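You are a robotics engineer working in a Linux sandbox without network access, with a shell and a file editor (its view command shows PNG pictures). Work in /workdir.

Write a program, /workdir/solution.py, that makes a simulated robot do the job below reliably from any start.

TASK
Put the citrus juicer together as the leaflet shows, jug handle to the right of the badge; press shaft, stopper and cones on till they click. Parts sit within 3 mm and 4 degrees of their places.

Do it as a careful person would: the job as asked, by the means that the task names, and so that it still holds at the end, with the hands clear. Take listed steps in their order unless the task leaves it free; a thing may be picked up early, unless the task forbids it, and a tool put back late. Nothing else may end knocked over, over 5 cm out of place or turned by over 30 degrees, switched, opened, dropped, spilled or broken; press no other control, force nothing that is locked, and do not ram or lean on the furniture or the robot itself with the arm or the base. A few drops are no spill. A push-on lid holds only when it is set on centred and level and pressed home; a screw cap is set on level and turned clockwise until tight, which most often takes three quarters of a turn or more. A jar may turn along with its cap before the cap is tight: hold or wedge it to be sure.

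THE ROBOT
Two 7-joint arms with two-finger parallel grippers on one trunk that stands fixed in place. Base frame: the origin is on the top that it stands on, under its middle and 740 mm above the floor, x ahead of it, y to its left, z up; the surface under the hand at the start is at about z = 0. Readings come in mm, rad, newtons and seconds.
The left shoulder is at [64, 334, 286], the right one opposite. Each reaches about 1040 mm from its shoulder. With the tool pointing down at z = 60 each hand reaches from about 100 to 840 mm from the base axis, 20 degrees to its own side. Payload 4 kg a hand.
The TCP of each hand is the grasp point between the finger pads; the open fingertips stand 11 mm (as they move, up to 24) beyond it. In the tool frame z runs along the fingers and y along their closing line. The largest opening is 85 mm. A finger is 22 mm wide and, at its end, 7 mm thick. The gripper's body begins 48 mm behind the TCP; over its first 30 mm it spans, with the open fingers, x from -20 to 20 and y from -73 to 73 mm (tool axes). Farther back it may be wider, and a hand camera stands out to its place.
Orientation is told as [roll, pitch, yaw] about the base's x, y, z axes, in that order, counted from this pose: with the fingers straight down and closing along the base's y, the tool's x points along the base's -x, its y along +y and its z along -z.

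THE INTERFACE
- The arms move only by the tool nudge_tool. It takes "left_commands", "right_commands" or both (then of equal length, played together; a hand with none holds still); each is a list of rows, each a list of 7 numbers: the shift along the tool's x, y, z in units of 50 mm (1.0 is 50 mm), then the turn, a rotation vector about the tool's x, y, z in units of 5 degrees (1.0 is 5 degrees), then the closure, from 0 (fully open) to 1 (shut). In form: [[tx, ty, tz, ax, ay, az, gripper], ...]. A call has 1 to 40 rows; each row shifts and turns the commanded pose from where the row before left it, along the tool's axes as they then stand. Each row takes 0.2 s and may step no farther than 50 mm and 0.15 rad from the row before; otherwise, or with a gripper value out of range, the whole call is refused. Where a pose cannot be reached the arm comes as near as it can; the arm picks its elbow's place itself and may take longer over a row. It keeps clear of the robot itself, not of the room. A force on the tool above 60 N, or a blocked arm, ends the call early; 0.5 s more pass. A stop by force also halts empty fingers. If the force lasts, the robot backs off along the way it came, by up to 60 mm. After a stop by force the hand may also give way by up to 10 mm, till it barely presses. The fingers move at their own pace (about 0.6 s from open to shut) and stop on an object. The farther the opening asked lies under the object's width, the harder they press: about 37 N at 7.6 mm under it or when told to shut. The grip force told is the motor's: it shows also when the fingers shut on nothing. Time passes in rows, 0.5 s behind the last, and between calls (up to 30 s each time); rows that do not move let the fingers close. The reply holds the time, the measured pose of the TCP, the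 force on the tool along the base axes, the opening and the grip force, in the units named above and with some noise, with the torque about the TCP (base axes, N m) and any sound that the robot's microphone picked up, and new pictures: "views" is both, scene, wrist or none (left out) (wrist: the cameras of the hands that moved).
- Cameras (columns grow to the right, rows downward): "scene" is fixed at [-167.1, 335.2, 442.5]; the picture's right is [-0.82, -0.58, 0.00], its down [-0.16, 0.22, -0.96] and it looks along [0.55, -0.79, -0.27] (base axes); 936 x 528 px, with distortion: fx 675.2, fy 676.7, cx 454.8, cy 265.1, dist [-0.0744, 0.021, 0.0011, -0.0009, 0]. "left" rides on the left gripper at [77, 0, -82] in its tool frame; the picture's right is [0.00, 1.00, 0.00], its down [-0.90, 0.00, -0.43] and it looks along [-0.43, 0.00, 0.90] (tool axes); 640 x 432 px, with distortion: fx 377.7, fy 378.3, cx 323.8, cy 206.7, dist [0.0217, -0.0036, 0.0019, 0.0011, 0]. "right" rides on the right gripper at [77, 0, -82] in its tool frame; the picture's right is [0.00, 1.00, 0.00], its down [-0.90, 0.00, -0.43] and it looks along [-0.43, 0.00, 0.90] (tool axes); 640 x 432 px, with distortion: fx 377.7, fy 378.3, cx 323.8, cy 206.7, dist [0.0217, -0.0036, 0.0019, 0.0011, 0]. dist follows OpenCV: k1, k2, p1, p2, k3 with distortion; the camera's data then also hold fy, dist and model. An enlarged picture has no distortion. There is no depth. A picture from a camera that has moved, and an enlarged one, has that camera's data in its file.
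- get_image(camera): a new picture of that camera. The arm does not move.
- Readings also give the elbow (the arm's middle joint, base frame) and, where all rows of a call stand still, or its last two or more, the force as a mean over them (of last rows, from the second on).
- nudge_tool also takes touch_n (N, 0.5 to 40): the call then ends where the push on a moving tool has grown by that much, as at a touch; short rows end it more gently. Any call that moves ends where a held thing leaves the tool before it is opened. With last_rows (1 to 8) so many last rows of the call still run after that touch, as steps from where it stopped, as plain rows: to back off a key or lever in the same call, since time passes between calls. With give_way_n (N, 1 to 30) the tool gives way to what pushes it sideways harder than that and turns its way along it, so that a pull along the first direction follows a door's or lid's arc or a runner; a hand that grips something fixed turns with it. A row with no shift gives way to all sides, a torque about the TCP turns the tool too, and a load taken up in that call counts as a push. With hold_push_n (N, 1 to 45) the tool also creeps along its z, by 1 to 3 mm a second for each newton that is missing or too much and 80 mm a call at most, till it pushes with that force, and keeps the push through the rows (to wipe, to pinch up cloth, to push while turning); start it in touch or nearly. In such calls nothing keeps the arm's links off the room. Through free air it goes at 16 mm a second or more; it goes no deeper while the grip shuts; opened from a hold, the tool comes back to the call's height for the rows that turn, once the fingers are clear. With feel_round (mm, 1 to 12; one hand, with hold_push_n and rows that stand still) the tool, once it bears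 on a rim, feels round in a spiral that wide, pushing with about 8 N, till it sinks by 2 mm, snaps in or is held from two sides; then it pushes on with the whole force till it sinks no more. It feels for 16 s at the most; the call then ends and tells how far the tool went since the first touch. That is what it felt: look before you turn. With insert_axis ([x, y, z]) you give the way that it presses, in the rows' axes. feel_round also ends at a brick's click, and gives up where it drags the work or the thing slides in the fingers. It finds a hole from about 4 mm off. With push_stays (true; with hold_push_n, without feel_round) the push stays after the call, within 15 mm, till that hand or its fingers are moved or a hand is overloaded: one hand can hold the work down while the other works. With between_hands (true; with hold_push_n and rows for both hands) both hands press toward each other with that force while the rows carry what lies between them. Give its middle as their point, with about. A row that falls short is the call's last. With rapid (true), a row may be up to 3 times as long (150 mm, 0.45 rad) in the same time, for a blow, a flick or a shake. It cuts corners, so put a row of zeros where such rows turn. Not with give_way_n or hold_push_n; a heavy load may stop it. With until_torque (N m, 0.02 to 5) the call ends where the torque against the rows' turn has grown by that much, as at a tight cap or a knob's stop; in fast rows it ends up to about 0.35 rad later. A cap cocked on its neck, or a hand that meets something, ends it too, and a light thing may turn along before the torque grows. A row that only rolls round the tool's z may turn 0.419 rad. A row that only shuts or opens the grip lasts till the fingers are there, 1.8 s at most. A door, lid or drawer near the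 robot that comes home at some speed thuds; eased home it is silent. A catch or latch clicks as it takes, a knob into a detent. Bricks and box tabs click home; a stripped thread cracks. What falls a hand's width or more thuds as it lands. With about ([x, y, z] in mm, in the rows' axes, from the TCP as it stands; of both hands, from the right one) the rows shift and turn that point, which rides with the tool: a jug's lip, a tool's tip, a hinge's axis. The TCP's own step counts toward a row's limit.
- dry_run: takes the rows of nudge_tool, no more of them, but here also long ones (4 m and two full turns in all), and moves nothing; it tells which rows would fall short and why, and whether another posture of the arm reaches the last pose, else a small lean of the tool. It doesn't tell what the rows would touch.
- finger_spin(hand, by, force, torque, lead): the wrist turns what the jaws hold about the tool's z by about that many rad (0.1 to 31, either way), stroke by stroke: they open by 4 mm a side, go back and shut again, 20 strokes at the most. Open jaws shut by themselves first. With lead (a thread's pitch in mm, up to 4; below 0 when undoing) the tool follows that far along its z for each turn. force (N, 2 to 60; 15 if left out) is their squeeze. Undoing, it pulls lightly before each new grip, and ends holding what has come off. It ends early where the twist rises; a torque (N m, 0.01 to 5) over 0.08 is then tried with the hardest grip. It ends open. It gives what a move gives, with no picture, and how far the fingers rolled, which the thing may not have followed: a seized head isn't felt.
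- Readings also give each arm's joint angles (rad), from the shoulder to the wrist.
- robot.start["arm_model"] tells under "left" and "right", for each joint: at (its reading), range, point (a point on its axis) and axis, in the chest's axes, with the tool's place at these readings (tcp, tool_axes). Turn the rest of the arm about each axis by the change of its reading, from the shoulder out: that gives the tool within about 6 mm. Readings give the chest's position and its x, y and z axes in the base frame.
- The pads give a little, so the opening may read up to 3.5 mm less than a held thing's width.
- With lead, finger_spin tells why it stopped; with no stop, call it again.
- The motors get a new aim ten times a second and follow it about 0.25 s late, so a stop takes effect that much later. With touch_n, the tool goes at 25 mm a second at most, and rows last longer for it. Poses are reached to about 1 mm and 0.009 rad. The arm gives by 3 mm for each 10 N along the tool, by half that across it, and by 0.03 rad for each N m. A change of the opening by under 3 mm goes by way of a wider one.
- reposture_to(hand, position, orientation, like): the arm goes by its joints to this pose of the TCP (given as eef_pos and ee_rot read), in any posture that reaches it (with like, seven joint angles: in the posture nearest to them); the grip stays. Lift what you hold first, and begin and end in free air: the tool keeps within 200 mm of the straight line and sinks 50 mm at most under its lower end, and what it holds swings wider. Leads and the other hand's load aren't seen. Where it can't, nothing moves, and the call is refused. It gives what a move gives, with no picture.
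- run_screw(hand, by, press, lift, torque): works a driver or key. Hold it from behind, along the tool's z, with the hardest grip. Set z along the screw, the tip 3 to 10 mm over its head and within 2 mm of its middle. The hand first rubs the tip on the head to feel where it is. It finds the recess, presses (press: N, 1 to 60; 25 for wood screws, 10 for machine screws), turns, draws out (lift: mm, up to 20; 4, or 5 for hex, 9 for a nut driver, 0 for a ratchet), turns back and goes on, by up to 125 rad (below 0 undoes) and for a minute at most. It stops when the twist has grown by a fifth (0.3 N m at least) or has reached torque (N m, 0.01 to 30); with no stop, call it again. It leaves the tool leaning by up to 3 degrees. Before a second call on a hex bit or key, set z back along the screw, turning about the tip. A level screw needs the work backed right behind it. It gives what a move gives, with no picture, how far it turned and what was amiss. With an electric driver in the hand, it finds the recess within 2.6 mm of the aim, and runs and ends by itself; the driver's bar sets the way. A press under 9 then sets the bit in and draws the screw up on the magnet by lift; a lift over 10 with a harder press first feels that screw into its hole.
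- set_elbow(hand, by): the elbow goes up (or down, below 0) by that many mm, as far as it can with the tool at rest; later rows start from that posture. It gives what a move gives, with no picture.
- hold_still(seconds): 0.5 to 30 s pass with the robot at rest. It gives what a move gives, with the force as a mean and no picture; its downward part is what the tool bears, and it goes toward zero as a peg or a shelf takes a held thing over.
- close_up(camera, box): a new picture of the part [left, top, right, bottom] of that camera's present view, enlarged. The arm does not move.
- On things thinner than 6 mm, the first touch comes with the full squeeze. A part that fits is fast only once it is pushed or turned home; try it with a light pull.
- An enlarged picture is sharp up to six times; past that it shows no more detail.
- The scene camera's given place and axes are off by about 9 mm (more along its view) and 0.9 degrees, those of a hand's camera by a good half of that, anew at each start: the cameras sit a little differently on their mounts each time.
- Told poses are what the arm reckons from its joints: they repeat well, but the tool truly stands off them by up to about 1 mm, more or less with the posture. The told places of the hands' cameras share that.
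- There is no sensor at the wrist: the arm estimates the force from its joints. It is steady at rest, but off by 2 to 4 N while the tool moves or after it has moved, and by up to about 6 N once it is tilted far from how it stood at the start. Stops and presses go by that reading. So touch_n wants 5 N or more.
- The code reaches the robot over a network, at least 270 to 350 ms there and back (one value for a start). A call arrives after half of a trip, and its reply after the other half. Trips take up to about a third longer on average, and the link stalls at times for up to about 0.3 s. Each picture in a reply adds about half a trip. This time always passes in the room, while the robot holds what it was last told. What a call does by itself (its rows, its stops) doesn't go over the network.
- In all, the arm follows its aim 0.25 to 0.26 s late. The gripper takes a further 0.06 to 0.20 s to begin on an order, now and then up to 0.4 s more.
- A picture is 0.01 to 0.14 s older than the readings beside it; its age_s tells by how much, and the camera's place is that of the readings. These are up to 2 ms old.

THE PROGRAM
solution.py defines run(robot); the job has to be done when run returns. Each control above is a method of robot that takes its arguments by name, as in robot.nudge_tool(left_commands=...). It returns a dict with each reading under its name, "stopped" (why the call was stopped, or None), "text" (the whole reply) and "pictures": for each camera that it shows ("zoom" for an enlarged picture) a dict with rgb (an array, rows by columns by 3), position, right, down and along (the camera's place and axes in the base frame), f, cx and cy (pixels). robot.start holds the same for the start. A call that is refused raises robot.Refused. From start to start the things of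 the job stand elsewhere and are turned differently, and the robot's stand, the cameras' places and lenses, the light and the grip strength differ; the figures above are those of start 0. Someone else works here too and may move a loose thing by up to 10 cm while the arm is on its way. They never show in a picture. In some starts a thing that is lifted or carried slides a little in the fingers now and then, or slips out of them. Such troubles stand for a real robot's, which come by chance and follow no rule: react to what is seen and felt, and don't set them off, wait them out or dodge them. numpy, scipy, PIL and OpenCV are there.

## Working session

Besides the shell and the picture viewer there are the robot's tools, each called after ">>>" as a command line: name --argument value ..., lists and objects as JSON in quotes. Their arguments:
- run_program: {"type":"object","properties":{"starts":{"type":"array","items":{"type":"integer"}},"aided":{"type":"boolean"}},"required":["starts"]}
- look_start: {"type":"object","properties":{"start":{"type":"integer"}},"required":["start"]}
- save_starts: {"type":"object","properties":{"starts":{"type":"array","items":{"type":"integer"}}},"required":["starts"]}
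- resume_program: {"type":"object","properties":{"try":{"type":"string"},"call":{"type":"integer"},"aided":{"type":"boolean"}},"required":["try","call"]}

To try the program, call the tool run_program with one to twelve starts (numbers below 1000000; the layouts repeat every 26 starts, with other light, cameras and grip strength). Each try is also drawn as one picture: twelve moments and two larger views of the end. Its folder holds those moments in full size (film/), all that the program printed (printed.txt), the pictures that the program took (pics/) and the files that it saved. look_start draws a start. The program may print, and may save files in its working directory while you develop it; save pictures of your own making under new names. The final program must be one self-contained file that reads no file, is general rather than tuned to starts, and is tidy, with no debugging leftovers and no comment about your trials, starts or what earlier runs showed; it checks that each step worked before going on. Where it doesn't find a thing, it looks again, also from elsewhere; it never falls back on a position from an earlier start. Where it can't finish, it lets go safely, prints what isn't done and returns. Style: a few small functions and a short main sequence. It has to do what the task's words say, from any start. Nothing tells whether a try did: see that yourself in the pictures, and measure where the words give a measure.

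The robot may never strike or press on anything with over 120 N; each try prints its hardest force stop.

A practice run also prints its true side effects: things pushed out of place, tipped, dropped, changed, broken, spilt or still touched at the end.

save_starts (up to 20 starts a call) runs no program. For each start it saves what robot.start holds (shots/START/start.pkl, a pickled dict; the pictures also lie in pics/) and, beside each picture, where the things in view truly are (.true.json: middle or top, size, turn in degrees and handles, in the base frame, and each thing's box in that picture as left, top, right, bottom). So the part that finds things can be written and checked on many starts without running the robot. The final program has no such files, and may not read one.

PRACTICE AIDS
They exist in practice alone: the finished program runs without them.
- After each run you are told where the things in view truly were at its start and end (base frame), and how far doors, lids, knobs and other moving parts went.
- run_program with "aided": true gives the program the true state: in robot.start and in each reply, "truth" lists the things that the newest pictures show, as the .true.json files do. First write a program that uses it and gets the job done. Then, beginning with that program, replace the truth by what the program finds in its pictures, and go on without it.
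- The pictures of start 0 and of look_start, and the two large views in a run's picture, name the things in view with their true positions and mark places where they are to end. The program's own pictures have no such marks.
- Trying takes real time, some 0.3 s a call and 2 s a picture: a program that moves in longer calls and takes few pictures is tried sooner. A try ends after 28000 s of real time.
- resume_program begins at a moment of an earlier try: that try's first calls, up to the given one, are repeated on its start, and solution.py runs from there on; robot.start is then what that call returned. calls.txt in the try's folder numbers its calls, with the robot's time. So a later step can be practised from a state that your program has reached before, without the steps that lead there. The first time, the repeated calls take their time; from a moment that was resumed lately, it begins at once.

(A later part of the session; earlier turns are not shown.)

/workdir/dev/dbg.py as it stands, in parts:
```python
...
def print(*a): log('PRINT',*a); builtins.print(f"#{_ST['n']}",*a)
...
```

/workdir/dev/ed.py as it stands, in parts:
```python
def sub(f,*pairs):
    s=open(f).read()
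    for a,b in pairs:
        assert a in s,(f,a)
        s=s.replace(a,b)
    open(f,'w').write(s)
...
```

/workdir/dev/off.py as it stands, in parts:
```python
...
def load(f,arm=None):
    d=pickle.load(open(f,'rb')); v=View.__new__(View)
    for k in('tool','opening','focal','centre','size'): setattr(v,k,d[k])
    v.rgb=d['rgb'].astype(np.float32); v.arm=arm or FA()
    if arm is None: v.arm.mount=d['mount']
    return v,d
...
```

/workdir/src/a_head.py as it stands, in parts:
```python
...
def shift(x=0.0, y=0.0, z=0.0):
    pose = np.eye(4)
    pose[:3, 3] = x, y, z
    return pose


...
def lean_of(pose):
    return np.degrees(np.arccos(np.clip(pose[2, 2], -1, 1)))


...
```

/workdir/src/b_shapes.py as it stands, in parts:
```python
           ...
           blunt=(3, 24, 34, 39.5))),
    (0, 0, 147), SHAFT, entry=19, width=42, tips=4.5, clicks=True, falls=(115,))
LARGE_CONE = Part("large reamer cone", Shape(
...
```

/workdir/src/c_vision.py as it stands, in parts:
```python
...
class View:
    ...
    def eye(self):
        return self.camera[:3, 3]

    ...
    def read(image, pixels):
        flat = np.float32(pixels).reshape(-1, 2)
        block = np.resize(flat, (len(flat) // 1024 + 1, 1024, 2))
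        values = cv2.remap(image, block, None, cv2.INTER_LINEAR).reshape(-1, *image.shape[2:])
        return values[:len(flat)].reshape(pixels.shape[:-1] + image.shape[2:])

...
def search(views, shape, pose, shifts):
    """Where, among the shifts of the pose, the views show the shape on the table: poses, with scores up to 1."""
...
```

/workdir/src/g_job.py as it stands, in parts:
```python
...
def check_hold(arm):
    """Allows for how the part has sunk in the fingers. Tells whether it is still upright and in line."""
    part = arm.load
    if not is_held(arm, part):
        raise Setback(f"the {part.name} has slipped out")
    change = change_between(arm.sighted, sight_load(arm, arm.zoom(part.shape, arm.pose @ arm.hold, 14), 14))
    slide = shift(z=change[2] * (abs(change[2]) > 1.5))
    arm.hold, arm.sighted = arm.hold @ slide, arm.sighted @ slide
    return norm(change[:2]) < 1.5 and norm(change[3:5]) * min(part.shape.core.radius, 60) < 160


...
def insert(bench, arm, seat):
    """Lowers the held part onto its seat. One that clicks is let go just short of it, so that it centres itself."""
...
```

View /workdir/runs/070_start204/film.png

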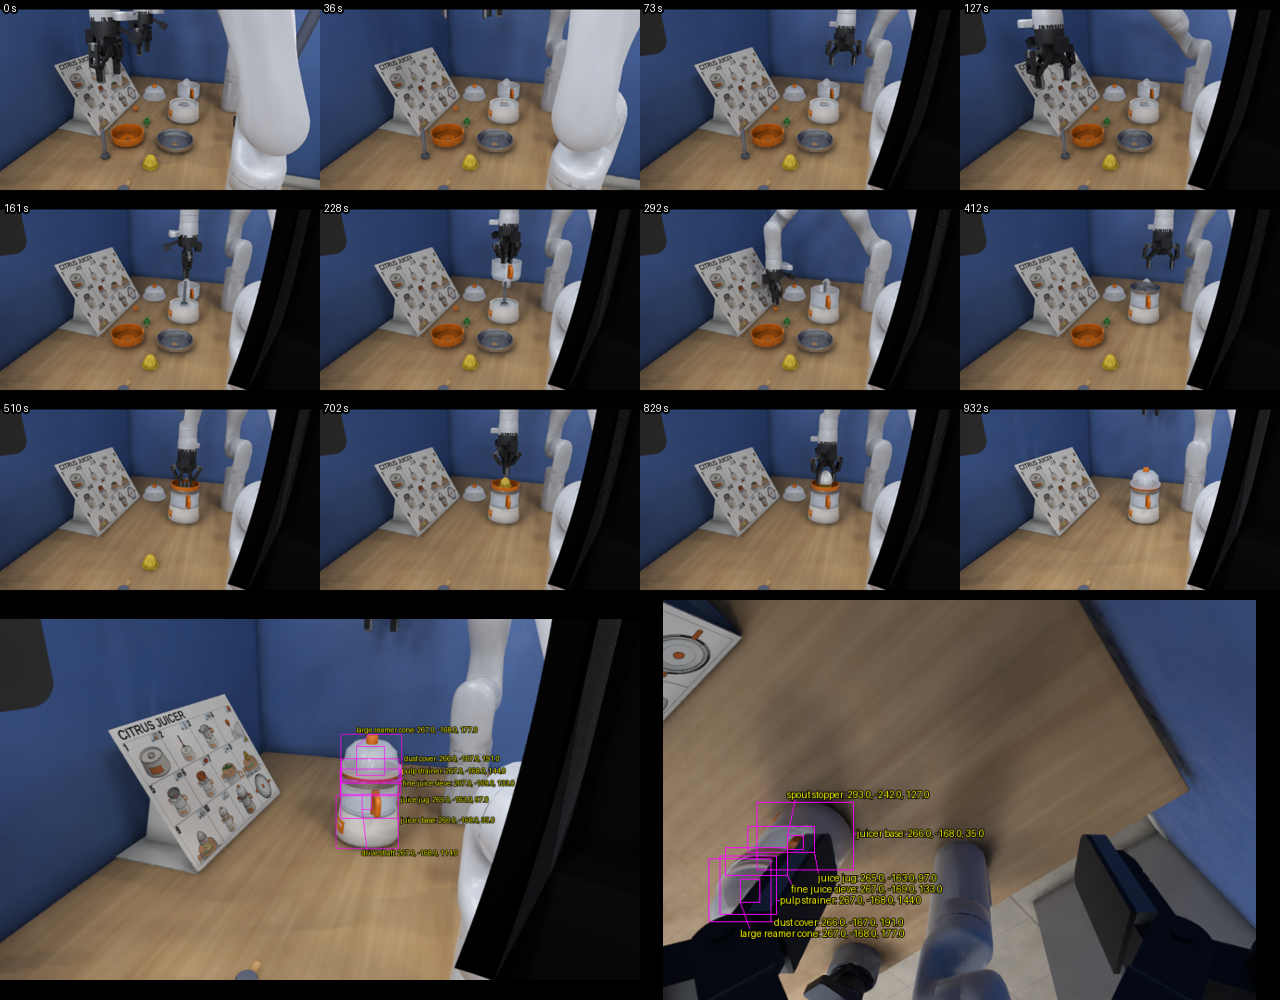

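```bash
cd /workdir; python - <<'E'
rows=[l.split() for l in open('runs/070_start204/calls.txt')]
out=[];prev=0
for r in rows:
    try: n,t,k=int(r[0]),float(r[1]),r[3]
    except: continue
    d=t-prev;prev=t
    tag={'nudge_tool':'n','reposture_to':'R','close_up':'Z','get_image':'I'}.get(k,k)
    if tag=='n' and d<1.6: tag='d'
    if out and out[-1][1]==tag: out[-1][2]+=1
    else: out.append([n,tag,1,t])
print(' '.join(f"{n}:{tag}x{c}" if c>2 else tag*c for n,tag,c,t in out if n>30))
E
ls runs/070_start204/pics | grep png | tail -60 | tr '\n' ' '; cat dev/dbg.py | head -120
```

```text
Z R Z R Z R I R I Z R I Z R ZZ R Z nn Z nn Z n R ZZ n d n Z 63:nx3 R I Z n R Z n 73:dx15 n R ZZ R Z nn Z nn Z n RR Z n d 106:nx4 Z 111:nx4 R I Z I Z R ZZ R Z nn Z nn Z n R ZZ n d n Z n d n R I Z n R Z n 149:dx13 n R I Z R ZZ R Z nn Z nn Z n RR Z n d nn Z nn d n R I Z R ZZ R Z nn Z nn Z n RR Z n d nn Z nn d n R I Z R ZZ RR Z nn Z nn Z n RR Z n d nn Z nn d n R I Z I Z R ZZ R Z nn Z nn Z n RR ZZ n d n Z 270:nx3 R I Z n R Z n 280:dx31 nn RR Z n 317:dx31 nn RR Z n 354:dx31 nn RR Z n 391:dx31 n RR ZZ R Z nn Z nn Z n RR ZZ n d n Z 444:nx3 R I Z n R Z n 454:dx11 n R ZZ R Z nn Z nn Z n RR Z n d nn Z 486:nx4 R I Z n dd R
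207_zoom.png 210_zoom.png 214_zoom.png 220_zoom.png 226_right.png 227_zoom.png 230_zoom.png 231_zoom.png 233_zoom.png 236_zoom.png 239_zoom.png 244_zoom.png 249_zoom.png 256_right.png 257_zoom.png 259_zoom.png 260_zoom.png 263_zoom.png 266_zoom.png 270_zoom.png 274_zoom.png 279_zoom.png 286_right.png 287_zoom.png 288_right.png 289_zoom.png 291_zoom.png 292_zoom.png 294_zoom.png 297_zoom.png 301_zoom.png 305_zoom.png 306_zoom.png 310_zoom.png 316_right.png 317_zoom.png 320_zoom.png 358_zoom.png 397_zoom.png 435_zoom.png 472_zoom.png 473_zoom.png 476_zoom.png 479_zoom.png 482_zoom.png 486_zoom.png 487_zoom.png 492_zoom.png 497_right.png 498_zoom.png 501_zoom.png 516_zoom.png 517_zoom.png 519_zoom.png 523_zoom.png 526_zoom.png 530_zoom.png 535_zoom.png 541_right.png 542_zoom.png 
# ---- development wrappers (not part of the final program)
import pickle, time, sys, builtins, traceback
np.set_printoptions(suppress=True,precision=1,linewidth=220)
TR={}; _LOG=[]; _ST={'n':0,'depth':0}; _F=[]
def log(*a):
    if not _F: _F.append(open('log.txt','w'))
    builtins.print(' '*_ST['depth'],*a,file=_F[0],flush=True)
def print(*a): log('PRINT',*a); builtins.print(f"#{_ST['n']}",*a)
class Spy:
    def __init__(s,r):
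        s._r=r; s.start=dict(r.start); s.Refused=r.Refused; s._t(r.start)
        if 'right' not in s.start['pictures']: s.start['pictures']={c:r.get_image(camera=c)['pictures'][c] for c in('left','right')}
    def _t(s,rep):
        for t in rep.get('truth') or []:
            o=TR.get(t['name']); TR[t['name']]=t
            if o and t['name'] not in('wooden leg','thumb nut') and t['name']!=_ST.get('held') and (norm(np.subtract(o['centre'],t['centre']))>4 or abs(o['tilt']-t['tilt'])>5): log('TRUTH moved',t['name'],o['centre'],o['yaw'],'->',t['centre'],t['yaw'],t['tilt'])
            if t['name']==_ST.get('held') and _ST.get('open'): _ST['held']=None
    def __getattr__(s,k):
        f=getattr(s._r,k)
        def g(**a):
            _ST['n']+=1
            try: rep=f(**a)
            except s.Refused as e: log('REFUSED',k,e,np.array(a.get('position',0)),np.degrees(a.get('orientation',0))); raise
            s._t(rep)
            h=a.get('hand') or ('left' if 'left_commands' in a else 'right' if 'right_commands' in a else None)
            if not h and 'heard' in rep['text']: print('PICTURE HEARD',rep['text'][-100:])
            if h and h+'_eef_pos' in rep:
                if h+'_commands' in a:
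                    _ST['open']=a[h+'_commands'][-1][6]<1
                    if not _ST['open']: _ST['held']=_ST.get('part')
                opt={x:y for x,y in a.items() if x not in('left_commands','right_commands','hand','position','orientation','like')}
                extra=[l for l in rep['text'].split('\n') if not l.startswith(('time','left_','right_','chest','left joints','right joints'))]
                if 'like' in a and np.abs(np.subtract(a['like'],rep[h+'_joint angles'])).max()>.3: extra.append(f"POSTURE {np.round(a['like'],2).tolist()} {rep[h+'_joint angles']}")
                if 'pop' in rep['text'] or 'thud' in rep['text']: print([e for e in extra if 'heard' in e],_ST.get('part'))
                log(f"#{_ST['n']} t{rep['time']:.0f} {k[:3]} {h[0]}",rep[h+'_eef_pos'],np.degrees(rep[h+'_ee_rot']),'F',rep[h+'_ft_force'],'w',rep[h+'_width'],rep[h+'_gripper_force'],opt or '',[e.replace('the force on the tool changed by as much as was asked; the commanded pose now lies on the row\'s line, as far along as the tool got','TOUCH') for e in extra] or '')
            return rep
        return g
def tr(name):
    t=TR.get(name); return t and (t['centre'],t['yaw'],t['tilt'],t.get('foot_top_z'))
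def err(name,pose):
    t=TR.get(name); p=next((p for p in STEPS if p.name==name),BASE)
    if t: return f"{moved(pose,(5.7*(p is JUG),0,p.shape.top/2))-t['centre']}"+(f" y{wrapped(heading(pose[:,0])-t['yaw'],p.period):.1f}" if p.period else '')+f" t{lean_of(pose):.1f}/{t['tilt']}"
def ps(p): return f'{p[:3,3]} {turn_of(p)}'
def shape_name(sh):
    return next((p.name for p in STEPS if sh in(p.shape,p.shape.core)),'juicer base')
_vinit=View.__init__
def _v(self,picture,arm):
    _vinit(self,picture,arm); self.n=_ST['n']
    d={k:x for k,x in self.__dict__.items() if k in('tool','opening','focal','centre','size')}
    pickle.dump(dict(d,mount=arm.mount,side=arm.side,T=dict(TR),wide='dist' in picture),open(f'v{self.n:03d}.pkl','wb'))
    cv2.imwrite(f'v{self.n:03d}.png',np.uint8(np.round(self.rgb[...,::-1])))
View.__init__=_v
def _wrap(name,show=None,owner=None):
    f=getattr(owner,name) if owner else globals().get(name)
    if f is None: return
    def g(*a,**k):
        if not show:
            log('>',name,*[x.name if isinstance(x,Part) else x.side for x in a if isinstance(x,(Part,Arm))]); _ST['depth']+=1
            if name=='add_part': _ST['part']=a[1].name
        t=time.process_time()
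        try: r=f(*a,**k)
        finally:
            if not show: _ST['depth']-=1
        if show: log(name,show(r,*a,**k),'(%.1fs)'%(time.process_time()-t))
        return r
    if owner: setattr(owner,name,g)
    else: globals()[name]=g
def _fit(r,view,shape,pose,frame,spread,others=()):
    pickle.dump((view.n,shape_name(shape),len(shape.solids),pose,r[0],frame,spread,view.arm.mount),open('fits.pkl','ab'))
    return f'v{view.n} {shape_name(shape)} {r[0][:3,3]} d {ps(inv(pose)@r[0])} agr {r[1]:.2f} before {err(shape_name(shape),pose)} after {err(shape_name(shape),r[0])}'
_wrap('fit',_fit)
def _search(r,views,shape,pose,*a):
    t=TR.get(shape_name(shape))
    return f'v{views[-1].n} {shape_name(shape)} '+' | '.join(f"{p[:2,3]} {s:.2f} err {norm(p[:2,3]-t['centre'][:2]) if t else -1:.0f}" for p,s in sorted(r,key=lambda x:-x[1])[:2])
def _stock(r,b,views,parts,spots):
    return f'v{views[-1].n} {r} '+' | '.join(f"{p.name.split()[-1]} {err(p.name,b.places[p]) if p in b.places else None}" for p in parts)+' '+str(sorted(_SC,reverse=True)[:4] if len(parts)==1 else '')+str(_SC.clear() or '')
_SC=[]; _se=search
def search(*a):
    r=_se(*a); _SC.extend((round(float(s),2),int(round(lean_of(p))),*map(int,moved(p,a[1].middle)[:2])) for p,s in r); return r
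_wrap('take_stock',_stock)
_wrap('facing',lambda r,views,part,*a:f'{heading(r[0][:,0]):.1f} {r[1]:.2f} T {tr(part.name)}')
_wrap('fit_mount',lambda r,arm,shape,s:f'{arm.side} {shape_name(shape)} {len(s)} views sup {[round(match_edges(v,shape,r,.8)[3],2).item() for v,_ in s]} {(inv(MOUNT)@arm.mount)[:3,3]} {turn_of(inv(MOUNT)@arm.mount).round(2).tolist()}')
_wrap('find_leaflet',lambda r,*a:f"{ps(r[0]@shift(96.5))} {r[1]:.2f} T {tr('juicer leaflet')}")
_wrap('plan',lambda r,b,p:f"{r[0].side} tilt {180-lean_of(r[1]):.0f} r {r[0].distance(b.places[p]):.0f} stopover {None if r[2] is None else r[2][:2,3]}")
_sl=Arm.slide
def _slide(self,*a,**k):
    r=_sl(self,*a,**k)
    if not is_near(self.pose,self.aim,1.2,.7): log('   off',(self.pose-self.aim)[:3,3],turn_of(inv(self.aim)@self.pose))
    return r
Arm.slide=_slide
def _sight(r,arm,view,*a):
    t=TR.get(arm.load.name); p=view.tool@arm.hold
    d=view.tool[:3,:3].T@(t['centre']-moved(p,(5.7*(arm.load is JUG),0,arm.load.shape.top/2)))
    y=wrapped(t['yaw']-heading(p[:,0]),arm.load.period) if arm.load.period else 0
    if norm(d)>4 or abs(t['tilt']-lean_of(p))>6 or abs(y)>5: log('SLIDE',arm.load.name,d,t['tilt'],round(y))
    pickle.dump((view.n,arm.load.name,arm.hold),open('holds.pkl','ab'))
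    return f"v{view.n} true slide {d} tilt {t['tilt']} yaw {y:.1f}"
_wrap('sight_load',_sight)
_wrap('inspect',lambda r,b,p:f'{p.name} {r}')
_wrap('note_table',lambda r,b,*a:f'{b.front} {b.back} {b.right}',Bench)
_wrap('choose_home',lambda r,b,a:f'{a.side} {a.bearing(a.home):.0f}',Bench)
for _n in 'add_part hunt calibrate find_badge pick check_hold set_down insert press sight_seat press_home release free_hand seize true_up examine'.split(): _wrap(_n)
_run=run
def run(robot):
    t=time.process_time()
    try: _run(Spy(robot))
    except Exception as e: log(traceback.format_exc()); print('CRASH',repr(e))
    log('cpu %.0f'%(time.process_time()-t))
    b=TR.get('juicer base')
    if b:
        B=shift(*b['centre'][:2])@turn(z=b['yaw']); bad=[]
        for p in STEPS:
            t=TR.get(p.name)
            if not t or p not in globals().get('ONLY',STEPS): continue
            d=moved(inv(B),t['centre'])-p.seat-(5.7*(p is JUG),0,p.shape.top/2); y=wrapped(t['yaw']-b['yaw'],p.period) if p.period else 0
            log('END',p.name,d,y,t['tilt'])
            if norm(d)>2.5 or abs(y)>2 or t['tilt']>2: bad.append(p.name.split()[-1]+f' {norm(d):.1f} {y:.0f} {t["tilt"]}')
        print('BAD' if bad else 'ALL GOOD',bad[:2])
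```

```bash
cd /workdir; cp solution.py dev/final_070.py; sed -n 228,283p runs/070_start204/calls.txt | tr '\n' ';'; cat > solution.py <<'E'
def run(robot):
    print([l for l in robot.start['text'].splitlines() if l.startswith(('heard','time','right_eef','right_ft','right_width','stopped'))], robot.start.get('stopped'))
    for t in robot.start.get('truth') or []:
        if t['name'] in ('drive shaft','small reamer cone','pulp wiper'): print(t['name'],t['centre'],t['yaw'],t['tilt'])
E
```

```text
228 480.4 s close_up;229 483.4 s nudge_tool;230 485.3 s nudge_tool;231 485.6 s close_up;232 487.6 s nudge_tool;233 489.6 s reposture_to;234 491.7 s reposture_to;235 492.0 s close_up;236 495.9 s nudge_tool;237 496.9 s nudge_tool;238 499.3 s nudge_tool;239 507.3 s nudge_tool;240 507.7 s close_up;241 509.9 s nudge_tool;242 511.6 s nudge_tool;243 513.0 s nudge_tool;244 514.8 s nudge_tool;245 516.9 s reposture_to;246 517.2 s get_image;247 517.8 s close_up;248 518.6 s get_image;249 519.1 s close_up;250 522.1 s reposture_to;251 522.4 s close_up;252 523.6 s close_up;253 527.3 s reposture_to;254 527.6 s close_up;255 529.7 s nudge_tool;256 535.3 s nudge_tool;257 535.7 s close_up;258 540.1 s nudge_tool;259 542.0 s nudge_tool;260 542.3 s close_up;261 544.4 s nudge_tool;262 545.7 s reposture_to;263 548.7 s reposture_to;264 549.1 s close_up;265 549.6 s close_up;266 554.4 s nudge_tool;267 555.5 s nudge_tool;268 561.2 s nudge_tool;269 561.5 s close_up;270 563.6 s nudge_tool;271 565.7 s nudge_tool;272 567.5 s nudge_tool;273 569.5 s reposture_to;274 569.8 s get_image;275 570.3 s close_up;276 572.8 s nudge_tool;277 574.5 s reposture_to;278 574.9 s close_up;279 577.4 s nudge_tool;280 578.6 s nudge_tool;281 579.8 s nudge_tool;282 581.1 s nudge_tool;283 582.3 s nudge_tool;
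```

>>> resume_program --try "070_start204" --call 268 --aided true

```text
start 204: the program ran to its end; ended at 561 s after 0 calls; force stops 0; side effects: cj small is still touched; picture: runs/071_start204/film.png
truly, at the start (base frame, mm): juicer base middle [266.0, -168.0, 35.0], turned 111.0 degrees; juice jug middle [280.0, -420.0, 35.0], turned 112.0 degrees; fine juice sieve middle [261.0, 45.0, 14.0], turned 170.0 degrees; pulp strainer middle [434.0, 64.0, 17.0], turned -90.0 degrees; pulp wiper middle [405.0, -75.0, 8.0], turned 105.0 degrees; dust cover middle [460.0, -365.0, 37.0], turned -90.0 degrees; drive shaft middle [462.0, 180.0, 52.0], turned 169.0 degrees; spout stopper middle [494.0, -170.0, 11.0], turned 137.0 degrees; small reamer cone middle [311.0, 174.0, 20.0], turned -149.0 degrees; large reamer cone middle [318.0, -593.0, 27.0], turned 126.0 degrees; juicer leaflet middle [634.0, -130.0, 133.0], turned -91.0 degrees; press spindle middle [325.0, 335.0, 31.0], turned -90.0 degrees; spindle holder middle [325.0, 335.0, 15.0], turned -90.0 degrees; three-armed plate middle [427.0, 485.0, 9.0], turned -90.0 degrees
truly, at the end (base frame, mm): juicer base middle [266.0, -168.0, 35.0], turned 111.0 degrees; juice jug middle [264.0, -162.0, 97.0], turned 111.0 degrees; fine juice sieve middle [267.0, -168.0, 133.0], turned -169.0 degrees; pulp strainer middle [267.0, -167.0, 144.0], turned -114.0 degrees; pulp wiper middle [267.0, -168.0, 138.0], turned 110.0 degrees; dust cover middle [460.0, -365.0, 37.0], turned -90.0 degrees; drive shaft middle [266.0, -168.0, 114.0], turned -148.0 degrees; spout stopper middle [293.0, -240.0, 127.0], turned -156.0 degrees; small reamer cone middle [266.0, -168.0, 168.0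], turned -159.0 degrees; juicer leaflet middle [634.0, -130.0, 133.0], turned -91.0 degrees
['time: 561.2', 'right_eef_pos: [266.2, -167.6, 174.5]', 'right_ft_force: [-2.1, 0.6, 2.4]', 'right_width: 41.5'] None
pulp wiper [267.0, -168.0, 138.0] 110.0 0
drive shaft [266.0, -168.0, 114.0] -148.0 0
small reamer cone [266.0, -168.0, 168.0] -159.0 0
```

>>> resume_program --try "070_start204" --call 270 --aided true

```text
start 204: the program ran to its end; ended at 564 s after 0 calls; force stops 0; side effects: none; picture: runs/072_start204/film.png
truly, at the start (base frame, mm): juicer base middle [266.0, -168.0, 35.0], turned 111.0 degrees; juice jug middle [280.0, -420.0, 35.0], turned 112.0 degrees; fine juice sieve middle [261.0, 45.0, 14.0], turned 170.0 degrees; pulp strainer middle [434.0, 64.0, 17.0], turned -90.0 degrees; pulp wiper middle [405.0, -75.0, 8.0], turned 105.0 degrees; dust cover middle [460.0, -365.0, 37.0], turned -90.0 degrees; drive shaft middle [462.0, 180.0, 52.0], turned 169.0 degrees; spout stopper middle [494.0, -170.0, 11.0], turned 137.0 degrees; small reamer cone middle [311.0, 174.0, 20.0], turned -149.0 degrees; large reamer cone middle [318.0, -593.0, 27.0], turned 126.0 degrees; juicer leaflet middle [634.0, -130.0, 133.0], turned -91.0 degrees; press spindle middle [325.0, 335.0, 31.0], turned -90.0 degrees; spindle holder middle [325.0, 335.0, 15.0], turned -90.0 degrees; three-armed plate middle [427.0, 485.0, 9.0], turned -90.0 degrees
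truly, at the end (base frame, mm): juicer base middle [266.0, -168.0, 35.0], turned 111.0 degrees; juice jug middle [264.0, -162.0, 97.0], turned 111.0 degrees; fine juice sieve middle [267.0, -168.0, 133.0], turned -169.0 degrees; pulp strainer middle [267.0, -167.0, 144.0], turned -114.0 degrees; pulp wiper middle [267.0, -168.0, 138.0], turned 110.0 degrees; dust cover middle [460.0, -365.0, 37.0], turned -90.0 degrees; drive shaft middle [267.0, -168.0, 114.0], turned -148.0 degrees; spout stopper middle [293.0, -240.0, 127.0], turned -156.0 degrees; small reamer cone middle [267.0, -168.0, 167.0], turned -158.0 degrees; juicer leaflet middle [634.0, -130.0, 133.0], turned -91.0 degrees; wooden leg middle [300.0, 540.0, 30.0], turned -90.0 degrees; wooden leg middle [300.0, 480.0, 30.0], turned -90.0 degrees; pasta press base middle [320.0, 670.0, 48.0], turned -90.0 degrees; thumb nut middle [235.0, 480.0, 7.0], turned -90.0 degrees
['time: 563.6', 'right_eef_pos: [265.9, -167.7, 173.4]', 'right_ft_force: [-2.5, -1.7, 0.5]', 'right_width: 54.5', 'heard: snap, pop'] None
pulp wiper [267.0, -168.0, 138.0] 110.0 0
drive shaft [267.0, -168.0, 114.0] -148.0 0
small reamer cone [267.0, -168.0, 167.0] -158.0 0
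```

>>> resume_program --try "070_start204" --call 278 --aided true

```text
start 204: the program ran to its end; ended at 575 s after 0 calls; force stops 0; side effects: none; picture: runs/073_start204/film.png
truly, at the start (base frame, mm): juicer base middle [266.0, -168.0, 35.0], turned 111.0 degrees; juice jug middle [280.0, -420.0, 35.0], turned 112.0 degrees; fine juice sieve middle [261.0, 45.0, 14.0], turned 170.0 degrees; pulp strainer middle [434.0, 64.0, 17.0], turned -90.0 degrees; pulp wiper middle [405.0, -75.0, 8.0], turned 105.0 degrees; dust cover middle [460.0, -365.0, 37.0], turned -90.0 degrees; drive shaft middle [462.0, 180.0, 52.0], turned 169.0 degrees; spout stopper middle [494.0, -170.0, 11.0], turned 137.0 degrees; small reamer cone middle [311.0, 174.0, 20.0], turned -149.0 degrees; large reamer cone middle [318.0, -593.0, 27.0], turned 126.0 degrees; juicer leaflet middle [634.0, -130.0, 133.0], turned -91.0 degrees; press spindle middle [325.0, 335.0, 31.0], turned -90.0 degrees; spindle holder middle [325.0, 335.0, 15.0], turned -90.0 degrees; three-armed plate middle [427.0, 485.0, 9.0], turned -90.0 degrees
truly, at the end (base frame, mm): juicer base middle [266.0, -168.0, 35.0], turned 111.0 degrees; juice jug middle [264.0, -162.0, 97.0], turned 111.0 degrees; fine juice sieve middle [267.0, -168.0, 133.0], turned -169.0 degrees; pulp strainer middle [267.0, -167.0, 144.0], turned -114.0 degrees; pulp wiper middle [267.0, -168.0, 138.0], turned 110.0 degrees; dust cover middle [460.0, -365.0, 37.0], turned -90.0 degrees; drive shaft middle [267.0, -168.0, 114.0], turned -148.0 degrees; spout stopper middle [293.0, -240.0, 127.0], turned -156.0 degrees; small reamer cone middle [267.0, -168.0, 167.0], turned -158.0 degrees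; juicer leaflet middle [634.0, -130.0, 133.0], turned -91.0 degrees; wooden leg middle [300.0, 540.0, 30.0], turned -90.0 degrees; wooden leg middle [300.0, 480.0, 30.0], turned -90.0 degrees; pasta press base middle [320.0, 670.0, 48.0], turned -90.0 degrees; thumb nut middle [235.0, 480.0, 7.0], turned -90.0 degrees
[] None
pulp wiper [267.0, -168.0, 138.0] 110.0 0
drive shaft [267.0, -168.0, 114.0] -148.0 0
small reamer cone [267.0, -168.0, 167.0] -158.0 0
```

```bash
cd /workdir; python - <<'E'
import json,numpy as np,cv2,glob
import importlib.util
sp=importlib.util.spec_from_file_location('s','dev/final_070.py'); import sys; s=importlib.util.module_from_spec(sp); sys.modules['s']=s; sp.loader.exec_module(s)
ims=[]
for n in (294,297,301,305,306,310):
    j=json.load(open(f'runs/070_start204/pics/{n}_zoom.json'))
    if n==294: print(j)
    c=j if 'position' in j else list(j.values())[0]
    M=np.eye(4); M[:3,:3]=np.c_[c['right'],c['down'],c['along']]; M[:3,3]=c['position']
    T=M@np.linalg.inv(s.MOUNT); print(n,T[:3,3].round(1),round(180-s.lean_of(T),1))
    im=cv2.imread(f'runs/070_start204/pics/{n}_zoom.png'); ims.append(cv2.resize(im,(int(im.shape[1]*400/im.shape[0]),400)))
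cv2.imwrite('dev/v.png',np.hstack([ims[2],ims[3],ims[5]]))
E
```

```text
{'position': [307.5, 98.8, 271.7], 'right': [-0.9924, 0.1232, 0.0023], 'down': [0.1122, 0.8959, 0.4299], 'along': [0.0509, 0.4269, -0.9028], 'f': 1646.7, 'cx': 343.1, 'cy': 551.3, 'age_s': 0.044}
294 [316.8 175.2 189.7] 0.7
297 [311.5 174.4  75. ] 0.4
301 [311.3 175.   24.7] 0.0
305 [ 266.8 -167.3  208.5] 0.4
306 [ 266.7 -167.3  208.6] 0.4
310 [ 266.5 -167.   173.1] 0.4
```

```bash
cd /workdir; cat dev/g.sh; cat dev/c.sh; f=$(ls -d runs/066_* | head -1); awk '/add_part small/{p=1} /add_part large/{p=0} p' $f/log.txt | sed -n '/> pick/,/> press_home/p' | cut -c1-230
```

```text
#!/bin/bash
# g.sh run from-regex count [filter-regex]
sed -n "/$2/,\$p" /workdir/runs/$1/log.txt | grep -v -e 'wooden leg' -e 'thumb nut' | grep -E "${4:-.}" | head -${3:-40} | sed 's/  */ /g; s/\[ /[/g; s/ \]/]/g; s/ t0.0\/0//g; s/ before .* after/ err/; s/stopped in row//; s/(right hand)//;s/(left hand)//' | cut -c1-${W:-190}
#!/bin/bash
grep -v -e 'wooden leg' -e 'thumb nut' | sed "s/  */ /g; s/\[ /[/g; s/ \]/]/g; s/ t0.0\/0//g; s/ before .* after/ err/; s/ d \[.*\] agr/ agr/; s/stopped in row//; s/(right hand)//;s/(left hand)//; s/ ([0-9.]*s)//; s/{'touch_n': /T/; s/ t[0-9]* nud//" | cut -c1-${W:-150}
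  > pick small reamer cone left
   #275 t585 rep l [353.8, 464.5, 191.1] [-0.1  0.2 54.2] F [0.6, 0.4, -0.3] w 85.3 0.1  
   fit v276 small reamer cone [353.4 463.9   0. ] d [ 0.1 -0.1  0. ] [0. 0. 0.] agr 0.81 before [-0.8  1.  -0.2] t0.0/0 after [-0.6  0.9 -0.2] t0.0/0 (0.1s)
   #277 t588 nud l [353.9, 464.3, 191.3] [-0.1  0.1 54.7] F [0.4, 1.1, -1.0] w 54.5 0.1  
   #278 t593 nud l [353.2, 463.6, 76.2] [-0.1  0.2 54.7] F [-0.3, 1.5, -0.2] w 54.5 0.0 {'touch_n': 10} 
   fit v279 small reamer cone [353.5 463.4   0. ] d [0.1 0.3 0. ] [0. 0. 0.] agr 0.84 before [-0.6  0.1 -0.2] t0.0/0 after [-0.5  0.4 -0.2] t0.0/0 (0.0s)
   #280 t598 nud l [353.5, 463.5, 26.2] [-0.1  0.1 54.7] F [-1.4, 1.2, 0.8] w 54.5 0.0 {'touch_n': 8} 
   #281 t600 nud l [353.6, 463.5, 26.4] [-0.1  0.1 54.7] F [-1.3, 1.1, 0.6] w 42.0 25.5  
   fit v282 small reamer cone [353.9 463.7   0. ] d [0.5 0.3 0. ] [0. 0. 0.] agr 0.74 before [-0.5  0.4 -0.2] t0.0/0 after [-0.1  0.7 -0.2] t0.0/0 (0.1s)
   fit v282 small reamer cone [354.1 463.8  -0.4] d [ 0.2  0.1 -0.4] [-0.2 -0.  -0. ] agr 0.77 before [-0.1  0.7 -0.3] t0.0/0 after [ 0.1  0.9 -0.7] t0.2/0 (0.1s)
   sight_load v282 true slide [ 0.5 -0.5 -0.2] tilt 0 yaw 0.0 (0.1s)
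   #283 t602 nud l [353.1, 463.3, 66.6] [-0.1  0.1 54.7] F [-0.1, 1.9, -0.7] w 42.0 25.6  
  > insert left
   #284 t605 rep l [353.9, 463.3, 210.2] [-0.1  0.1 54.7] F [-0.7, 1.7, -1.3] w 42.0 26.0  
   #285 t610 rep l [230.6, 94.1, 210.4] [-0.1  0.2 42.9] F [-0.6, 1.1, 1.3] w 42.0 25.8  
   > check_hold left
    fit v286 small reamer cone [231.1  94.3 183.6] d [ 0.2  0.1 -0.4] [-0.   0.2  0. ] agr 0.72 before [-0.1  0.2 -0.3] t0.1/0 after [ 0.2  0.3 -0.7] t0.3/0 (0.1s)
    sight_load v286 true slide [ 0.1 -0.2 -0.2] tilt 0 yaw 0.0 (0.1s)
   fit v287 juicer base [230.4  93.2   0. ] d [-0.  -0.3  0. ] [0. 0. 0.] agr 0.81 before [ 0.7 -0.9  0. ] y0.2 t0.0/0 after [ 0.4 -0.8  0. ] y0.2 t0.0/0 (0.6s)
   #288 t615 nud l [230.6, 94.6, 197.5] [-0.1  0.2 43. ] F [-1.7, 0.5, 2.7] w 42.0 25.8 {'touch_n': 7} 
   #289 t616 nud l [230.6, 94.5, 197.6] [-0.1  0.2 43. ] F [-1.9, 0.4, 2.3] w 42.0 25.6  
   #290 t622 nud l [230.7, 94.2, 175.7] [-0.1  0.2 43. ] F [-0.7, 0.6, 1.6] w 42.0 25.7 {'touch_n': 7} 
   > check_hold left
    fit v291 small reamer cone [231.3  94.6 148.3] d [ 0.2  0.3 -1. ] [-0.4  0.3  0. ] agr 0.79 before [ 0.   0.3 -1. ] t0.1/0 after [ 0.4  0.7 -1.9] t0.6/0 (0.1s)
    sight_load v291 true slide [ 0.3 -0.2 -0.9] tilt 0 yaw 0.0 (0.1s)
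   > release left
    #292 t624 nud l [230.8, 94.0, 175.9] [-0.1  0.2 43. ] F [-0.5, 0.4, 1.5] w 54.0 0.0  
    #293 t626 nud l [230.0, 94.4, 226.3] [-0.1  0.2 43. ] F [-0.6, 0.9, -1.3] w 54.0 0.1  
    #294 t628 nud l [230.0, 94.4, 226.3] [-0.1  0.2 43. ] F [-0.6, 1.1, -1.2] w 84.8 0.0  
  #295 t630 rep l [241.2, 104.1, 294.5] [ 0.1  0.1 45.8] F [-0.6, 0.6, -0.5] w 84.8 0.0  
  fit v297 small reamer cone [230.3  94.1 149.1] d [0.6 0.1 2.1] [-0.1  0.4  0. ] agr 0.79 before [ 0.4  0.7 -1.2] t0.0/0 after [0.3 0.  0.9] t0.4/0 (0.1s)
  inspect small reamer cone 0.0003143042900433102 (0.5s)
  > press_home
```

```bash
cd /workdir; python - <<'E'
import re,glob,numpy as np,collections
np.set_printoptions(precision=1,suppress=True,linewidth=200)
rel=collections.defaultdict(list); ups=[]
for f in sorted(glob.glob('runs/0[56][0-9]_*/log.txt')):
    L=open(f).read().split('\n'); part=None; ins=False; ev=[]; z=None
    for i,l in enumerate(L):
        s=l.strip()
        if s.startswith('> add_part'): part=s[11:]
        if s.startswith('> insert'): ins=True; ev=[]; sl=[]
        if s.startswith(('> pick','> press_home','> free_hand')): ins=False
        m=re.match(r'sight_load v\d+ true slide \[(.*?)\]',s)
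        if m:
            d=np.array(m[1].split(),float)
            if d[2]<-1.6 and np.abs(d).max()<12: ups.append((f[5:17],part,d))
            if ins: sl.append(d[2])
        m=re.match(r'#(\d+) t\d+ nud . \[(.*?)\]',s)
        if m and ins:
            if 'heard' in s: ev.append(re.search(r'heard: ([a-z, ]*)',s)[1])
            if L[i-1].strip().startswith('> release'):
                rel[part].append((float(m[2].split(',')[2]),sl[0] if sl else 0,f[5:17],ev)); ins=False
print(len(ups)); 
for u in ups[:30]: print(u)
for p in ('drive shaft','spout stopper','small reamer cone','large reamer cone'):
    r=rel[p]; z=np.array([x[0]-x[1] for x in r]); med=np.median(z)
    print(p,len(r),med,np.percentile(z-med,[0,2,10,50,90,98,100]))
    print('  ',[(x[2],round(x[0]-x[1]-med,1),x[3]) for x in r if x[3] or x[0]-x[1]-med<-1.3][:25])
E
```

```text
10
('054_start63/', 'drive shaft', array([-0.1, -0.1, -2.8]))
('054_start63/', 'drive shaft', array([-0.5, -0.3, -2.7]))
('054_start63/', 'spout stopper', array([-10.3,   2.2,  -2.5]))
('054_start63/', 'spout stopper', array([-10.3,   2.7,  -2.7]))
('054_start63/', 'spout stopper', array([-10.3,   2.2,  -2.8]))
('054_start72/', 'spout stopper', array([ 2. , -0.2, -1.8]))
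('065_start114', 'large reamer cone', array([ 0.2, -0.4, -7. ]))
('065_start120', 'spout stopper', array([-0.2, -0.2, -1.9]))
('065_start120', 'spout stopper', array([ 0.1, -0. , -1.8]))
('066_start127', 'large reamer cone', array([-1. , -0.4, -1.7]))
drive shaft 38 162.75 [-2.  -1.1 -0.5  0.   1.   1.9  2.4]
   [('050_start35/', np.float64(-2.0), [])]
spout stopper 29 152.1 [-1.1 -0.8 -0.5  0.   1.7  2.6  2.8]
   []
small reamer cone 31 176.3 [-0.8 -0.7 -0.4  0.   2.1  2.5  2.8]
   [('066_start135', np.float64(2.8), ['pop'])]
large reamer cone 28 184.3 [-1.9 -1.7 -1.4  0.   2.6  4.   5.2]
   [('050_start37/', np.float64(-1.4), []), ('065_start115', np.float64(-1.4), []), ('066_start123', np.float64(-1.5), []), ('066_start131', np.float64(-1.9), [])]
```

```bash
cd /workdir; awk '/add_part large/{p=1} /add_part dust/{p=0} p' runs/065_start114/log.txt | sed -n '/> pick/,/> press_home/p' | sed 's/  */ /g' | cut -c1-200 | tail -32; echo; awk '/add_part small/{p=1} /add_part large/{p=0} p' runs/066_start135/log.txt | sed -n '/> insert/,/> press_home/p' | sed 's/  */ /g' | cut -c1-200 | tail -32
```

```text
 fit v376 large reamer cone [ 337.7 -324.8 0. ] d [ 0.2 -0.3 0. ] [0. 0. 0.] agr 0.53 before [-0.5 0.5 -1. ] t0.0/0 after [-0.3 0.2 -1. ] t0.0/0 (0.1s)
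 fit v376 large reamer cone [ 337.6 -325. 0.5] d [-0.1 -0.2 0.5] [ 1.2 2.7 -0. ] agr 0.59 before [-0.3 0.2 -1. ] t0.0/0 after [ 0.8 -0.5 -0.5] t2.9/0 (0.1s)
 sight_load v376 true slide [ 0.3 -0. -1. ] tilt 0 yaw 0.0 (0.1s)
 #377 t822 nud r [337.9, -324.8, 61.7] [ -0.2 -0.1 139.3] F [0.3, -0.8, -1.3] w 57.1 43.6 
 > insert right
 #378 t825 rep r [338.4, -324.9, 210.0] [ 0.1 -0.1 139.3] F [0.4, -0.5, -0.7] w 57.1 44.0 
 #379 t829 rep r [284.4, 78.9, 225.8] [ -0.4 -0.2 -169.8] F [0.8, -1.3, 0.3] w 57.1 43.7 
 > check_hold right
 fit v380 large reamer cone [284.2 78.9 205.2] d [-0. -0.2 0.9] [-0.2 1.2 -0. ] agr 0.54 before [-0.9 -0.1 -0.7] t0.3/0 after [-0.5 0.2 0.2] t1.1/0 (0.1s)
 sight_load v380 true slide [ 0.9 0.1 -0.2] tilt 0 yaw 0.0 (0.1s)
 fit v381 juicer base [285.3 79.2 0. ] d [-0.3 0.3 0. ] [0. 0. 0.] agr 0.67 before [ 0.1 -0.2 0. ] y-0.3 t0.0/0 after [0.3 0.2 0. ] y-0.3 t0.0/0 (1.0s)
 #382 t834 nud r [284.9, 79.1, 212.8] [ -0.4 -0.2 -169.8] F [0.1, -1.0, 0.2] w 57.1 43.9 {'touch_n': 7} 
 #383 t836 nud r [284.9, 79.1, 213.0] [ -0.4 -0.2 -169.8] F [0.2, -1.4, 0.3] w 57.1 43.4 
 #384 t843 nud r [284.6, 78.8, 182.5] [ -0.4 -0.2 -169.8] F [-0.2, -0.3, -0.4] w 57.1 43.4 {'touch_n': 7} 
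 > check_hold right
 fit v385 large reamer cone [283.8 78.6 155.8] d [-0.5 0.1 0.8] [ 0.8 3.3 -0. ] agr 0.64 before [ 0.3 -0.2 -7. ] t0.3/0 after [ 1.2 0.4 -6.2] t3.4/0 (0.1s)
 sight_load v385 true slide [-0.2 -0.2 -0.5] tilt 0 yaw 0.0 (0.1s)
 #386 t845 nud r [284.6, 78.7, 187.1] [ -0.4 -0.1 -169.8] F [0.6, 0.2, -0.7] w 57.1 44.6 
 #387 t846 nud r [286.5, 78.6, 186.8] [ -0.4 -0.2 -169.9] F [0.2, 0.0, -0.7] w 57.1 43.3 
 #388 t847 nud r [286.2, 78.6, 189.2] [ -0.4 -0.2 -169.8] F [0.3, 0.1, -0.8] w 57.1 43.6 {'touch_n': 7} 
 > check_hold right
 fit v389 large reamer cone [286.5 78.7 162.2] d [ 0.4 -0.6 0.2] [-1.2 -0.2 0. ] agr 0.51 before [-0.1 -0.3 -7. ] t0.3/0 after [ 0.1 -0.1 -6.8] t1.0/0 (0.1s)
 SLIDE large reamer cone [ 0.2 -0.4 -7. ] 0 0
 sight_load v389 true slide [ 0.2 -0.4 -7. ] tilt 0 yaw 0.0 (0.1s)
 > release right
 #390 t849 nud r [285.8, 79.1, 189.3] [ -0.1 0. -169.8] F [0.0, 0.3, 0.1] w 70.0 0.1 
 #391 t851 nud r [286.2, 79.0, 254.2] [ -0.1 0. -169.8] F [0.5, 0.8, -0.9] w 70.0 0.1 
 #392 t853 nud r [286.2, 79.0, 254.1] [ -0.1 0. -169.8] F [0.4, 0.5, -0.3] w 85.2 0.0 
 #393 t855 rep r [271.3, 73.8, 310.2] [ -0.3 0.1 -158.8] F [-0.3, 1.2, 0.1] w 85.2 0.0 
 fit v395 large reamer cone [285.5 79.2 153.1] d [0.1 0.2 3.1] [-0.2 0.1 -0. ] agr 0.91 before [ 0.3 0.2 -2. ] t0.0/0 after [0.6 0.2 1.1] t0.2/0 (0.1s)
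 inspect large reamer cone 0.00010748414052841326 (0.6s)
 > press_home

 > insert right
 #320 t667 rep r [213.3, -395.5, 180.0] [ 0.1 -23.9 155.9] F [1.1, 0.6, -1.2] w 41.0 33.1 
 #321 t671 rep r [270.1, -691.8, 213.4] [ 0. -24.1 121.1] F [3.0, 2.5, -0.1] w 41.0 32.8 
 > check_hold right
 fit v322 small reamer cone [ 267.7 -687. 183.4] d [-0.5 0.7 -0.9] [ 0.6 -1. 0. ] agr 0.75 before [-0.4 0. -0. ] t0.3/0 after [-0.8 1. -0.9] t1.2/0 (0.1s)
 sight_load v322 true slide [ 0.2 -0.3 -0.1] tilt 0 yaw 0.0 (0.1s)
 fit v323 juicer base [ 268.6 -689.3 0. ] d [0.1 0.4 0. ] [0. 0. 0.] agr 0.74 before [ 0.2 -0.2 -0. ] y-0.1 t0.0/0 after [ 0.6 -0.3 -0. ] y-0.1 t0.0/0 (0.6s)
 #324 t676 nud r [269.7, -691.6, 200.3] [ 0. -24.2 120.6] F [1.1, 0.8, 1.4] w 41.0 32.8 {'touch_n': 7} 
 #325 t677 nud r [269.7, -691.7, 200.5] [ 0. -24.1 120.6] F [0.9, 1.2, 1.5] w 41.0 33.2 
 PRINT ['heard: pop'] small reamer cone
 #326 t683 nud r [270.0, -691.8, 178.8] [ 0. -24.2 120.6] F [1.2, 0.5, 1.4] w 41.0 33.0 {'touch_n': 7} ['heard: pop']
 > check_hold right
 fit v327 small reamer cone [ 267.6 -687.1 148.9] d [-0.4 0.6 -0.8] [ 0.6 -0.6 0. ] agr 0.77 before [ 0.6 0.1 -0.6] t0.3/0 after [ 0.3 0.8 -1.4] t1.0/0 (0.1s)
 sight_load v327 true slide [-0.5 0.5 -0.5] tilt 0 yaw 0.0 (0.1s)
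 > release right
 #328 t685 nud r [270.0, -691.9, 179.0] [ 0. -24.1 120.6] F [2.0, 1.3, 1.4] w 54.3 0.0 
 #329 t687 nud r [280.7, -709.1, 224.2] [ 0. -24.1 120.7] F [1.9, 0.8, -1.3] w 54.3 0.0 
 #330 t689 nud r [280.6, -708.9, 224.3] [ 0. -24.1 120.6] F [1.6, 0.3, -0.1] w 85.1 0.0 
 #331 t691 rep r [266.1, -674.8, 295.1] [-0.1 0. 99.9] F [0.7, 0.4, -3.1] w 85.1 0.0 
 fit v333 small reamer cone [ 267.8 -688.6 148.6] d [-0. -0.1 1.6] [-0.1 0.2 0. ] agr 0.79 before [-0.1 0.4 -1.3] t0.0/0 after [-0.2 0.4 0.3] t0.2/0 (0.1s)
 inspect small reamer cone 9.726030850742973e-05 (0.4s)
 > press_home
```

>>> resume_program --try "070_start204" --call 267 --aided true

```text
start 204: the program ran to its end; ended at 556 s after 0 calls; force stops 0; side effects: cj small is still touched; picture: runs/074_start204/film.png
truly, at the start (base frame, mm): juicer base middle [266.0, -168.0, 35.0], turned 111.0 degrees; juice jug middle [280.0, -420.0, 35.0], turned 112.0 degrees; fine juice sieve middle [261.0, 45.0, 14.0], turned 170.0 degrees; pulp strainer middle [434.0, 64.0, 17.0], turned -90.0 degrees; pulp wiper middle [405.0, -75.0, 8.0], turned 105.0 degrees; dust cover middle [460.0, -365.0, 37.0], turned -90.0 degrees; drive shaft middle [462.0, 180.0, 52.0], turned 169.0 degrees; spout stopper middle [494.0, -170.0, 11.0], turned 137.0 degrees; small reamer cone middle [311.0, 174.0, 20.0], turned -149.0 degrees; large reamer cone middle [318.0, -593.0, 27.0], turned 126.0 degrees; juicer leaflet middle [634.0, -130.0, 133.0], turned -91.0 degrees; press spindle middle [325.0, 335.0, 31.0], turned -90.0 degrees; spindle holder middle [325.0, 335.0, 15.0], turned -90.0 degrees; three-armed plate middle [427.0, 485.0, 9.0], turned -90.0 degrees
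truly, at the end (base frame, mm): juicer base middle [266.0, -168.0, 35.0], turned 111.0 degrees; juice jug middle [264.0, -162.0, 97.0], turned 111.0 degrees; fine juice sieve middle [267.0, -168.0, 133.0], turned -169.0 degrees; pulp strainer middle [267.0, -167.0, 144.0], turned -114.0 degrees; pulp wiper middle [267.0, -168.0, 138.0], turned 110.0 degrees; dust cover middle [460.0, -365.0, 37.0], turned -90.0 degrees; drive shaft middle [266.0, -168.0, 114.0], turned -148.0 degrees; spout stopper middle [293.0, -240.0, 127.0], turned -156.0 degrees; small reamer cone middle [266.0, -168.0, 189.0], turned -159.0 degrees; juicer leaflet middle [634.0, -130.0, 133.0], turned -91.0 degrees
['time: 555.5', 'right_eef_pos: [265.9, -167.9, 195.2]', 'right_ft_force: [-1.9, 0.1, 0.9]', 'right_width: 41.5'] None
pulp wiper [267.0, -168.0, 138.0] 110.0 0
drive shaft [266.0, -168.0, 114.0] -148.0 0
small reamer cone [266.0, -168.0, 189.0] -159.0 0
```

View /workdir/dev/v.png

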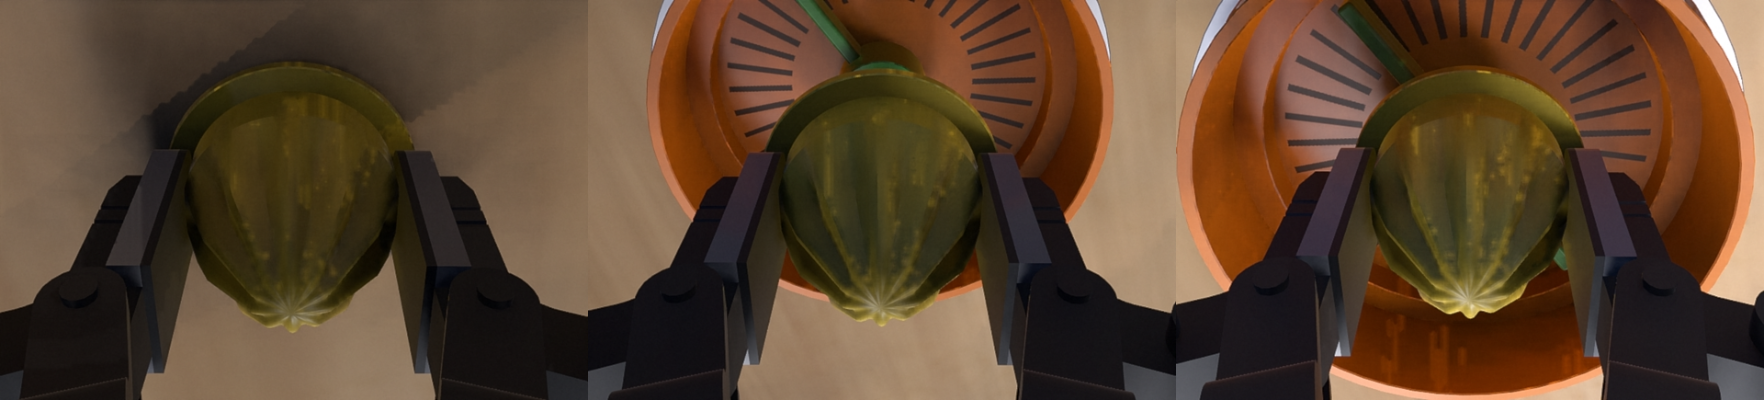

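```bash
cd /workdir; python - <<'E'
import sys; sys.path.insert(0,'dev')
from ed import sub
sub('src/g_job.py',("slide = shift(z=change[2] * (abs(change[2]) > 1.5))","slide = shift(z=change[2] * (change[2] < -1.5))"))
sub('src/b_shapes.py',("SHAFT, entry=19, width=42,","SHAFT, entry=19, short=4, width=42,"))
E
dev/mk.sh; diff solution.py dev/final_070.py
```

```text
244c244
<     (0, 0, 147), SHAFT, entry=19, short=4, width=42, tips=4.5, clicks=True, falls=(115,))
---
>     (0, 0, 147), SHAFT, entry=19, width=42, tips=4.5, clicks=True, falls=(115,))
1191c1191
<     slide = shift(z=change[2] * (change[2] < -1.5))
---
>     slide = shift(z=change[2] * (abs(change[2]) > 1.5))
```

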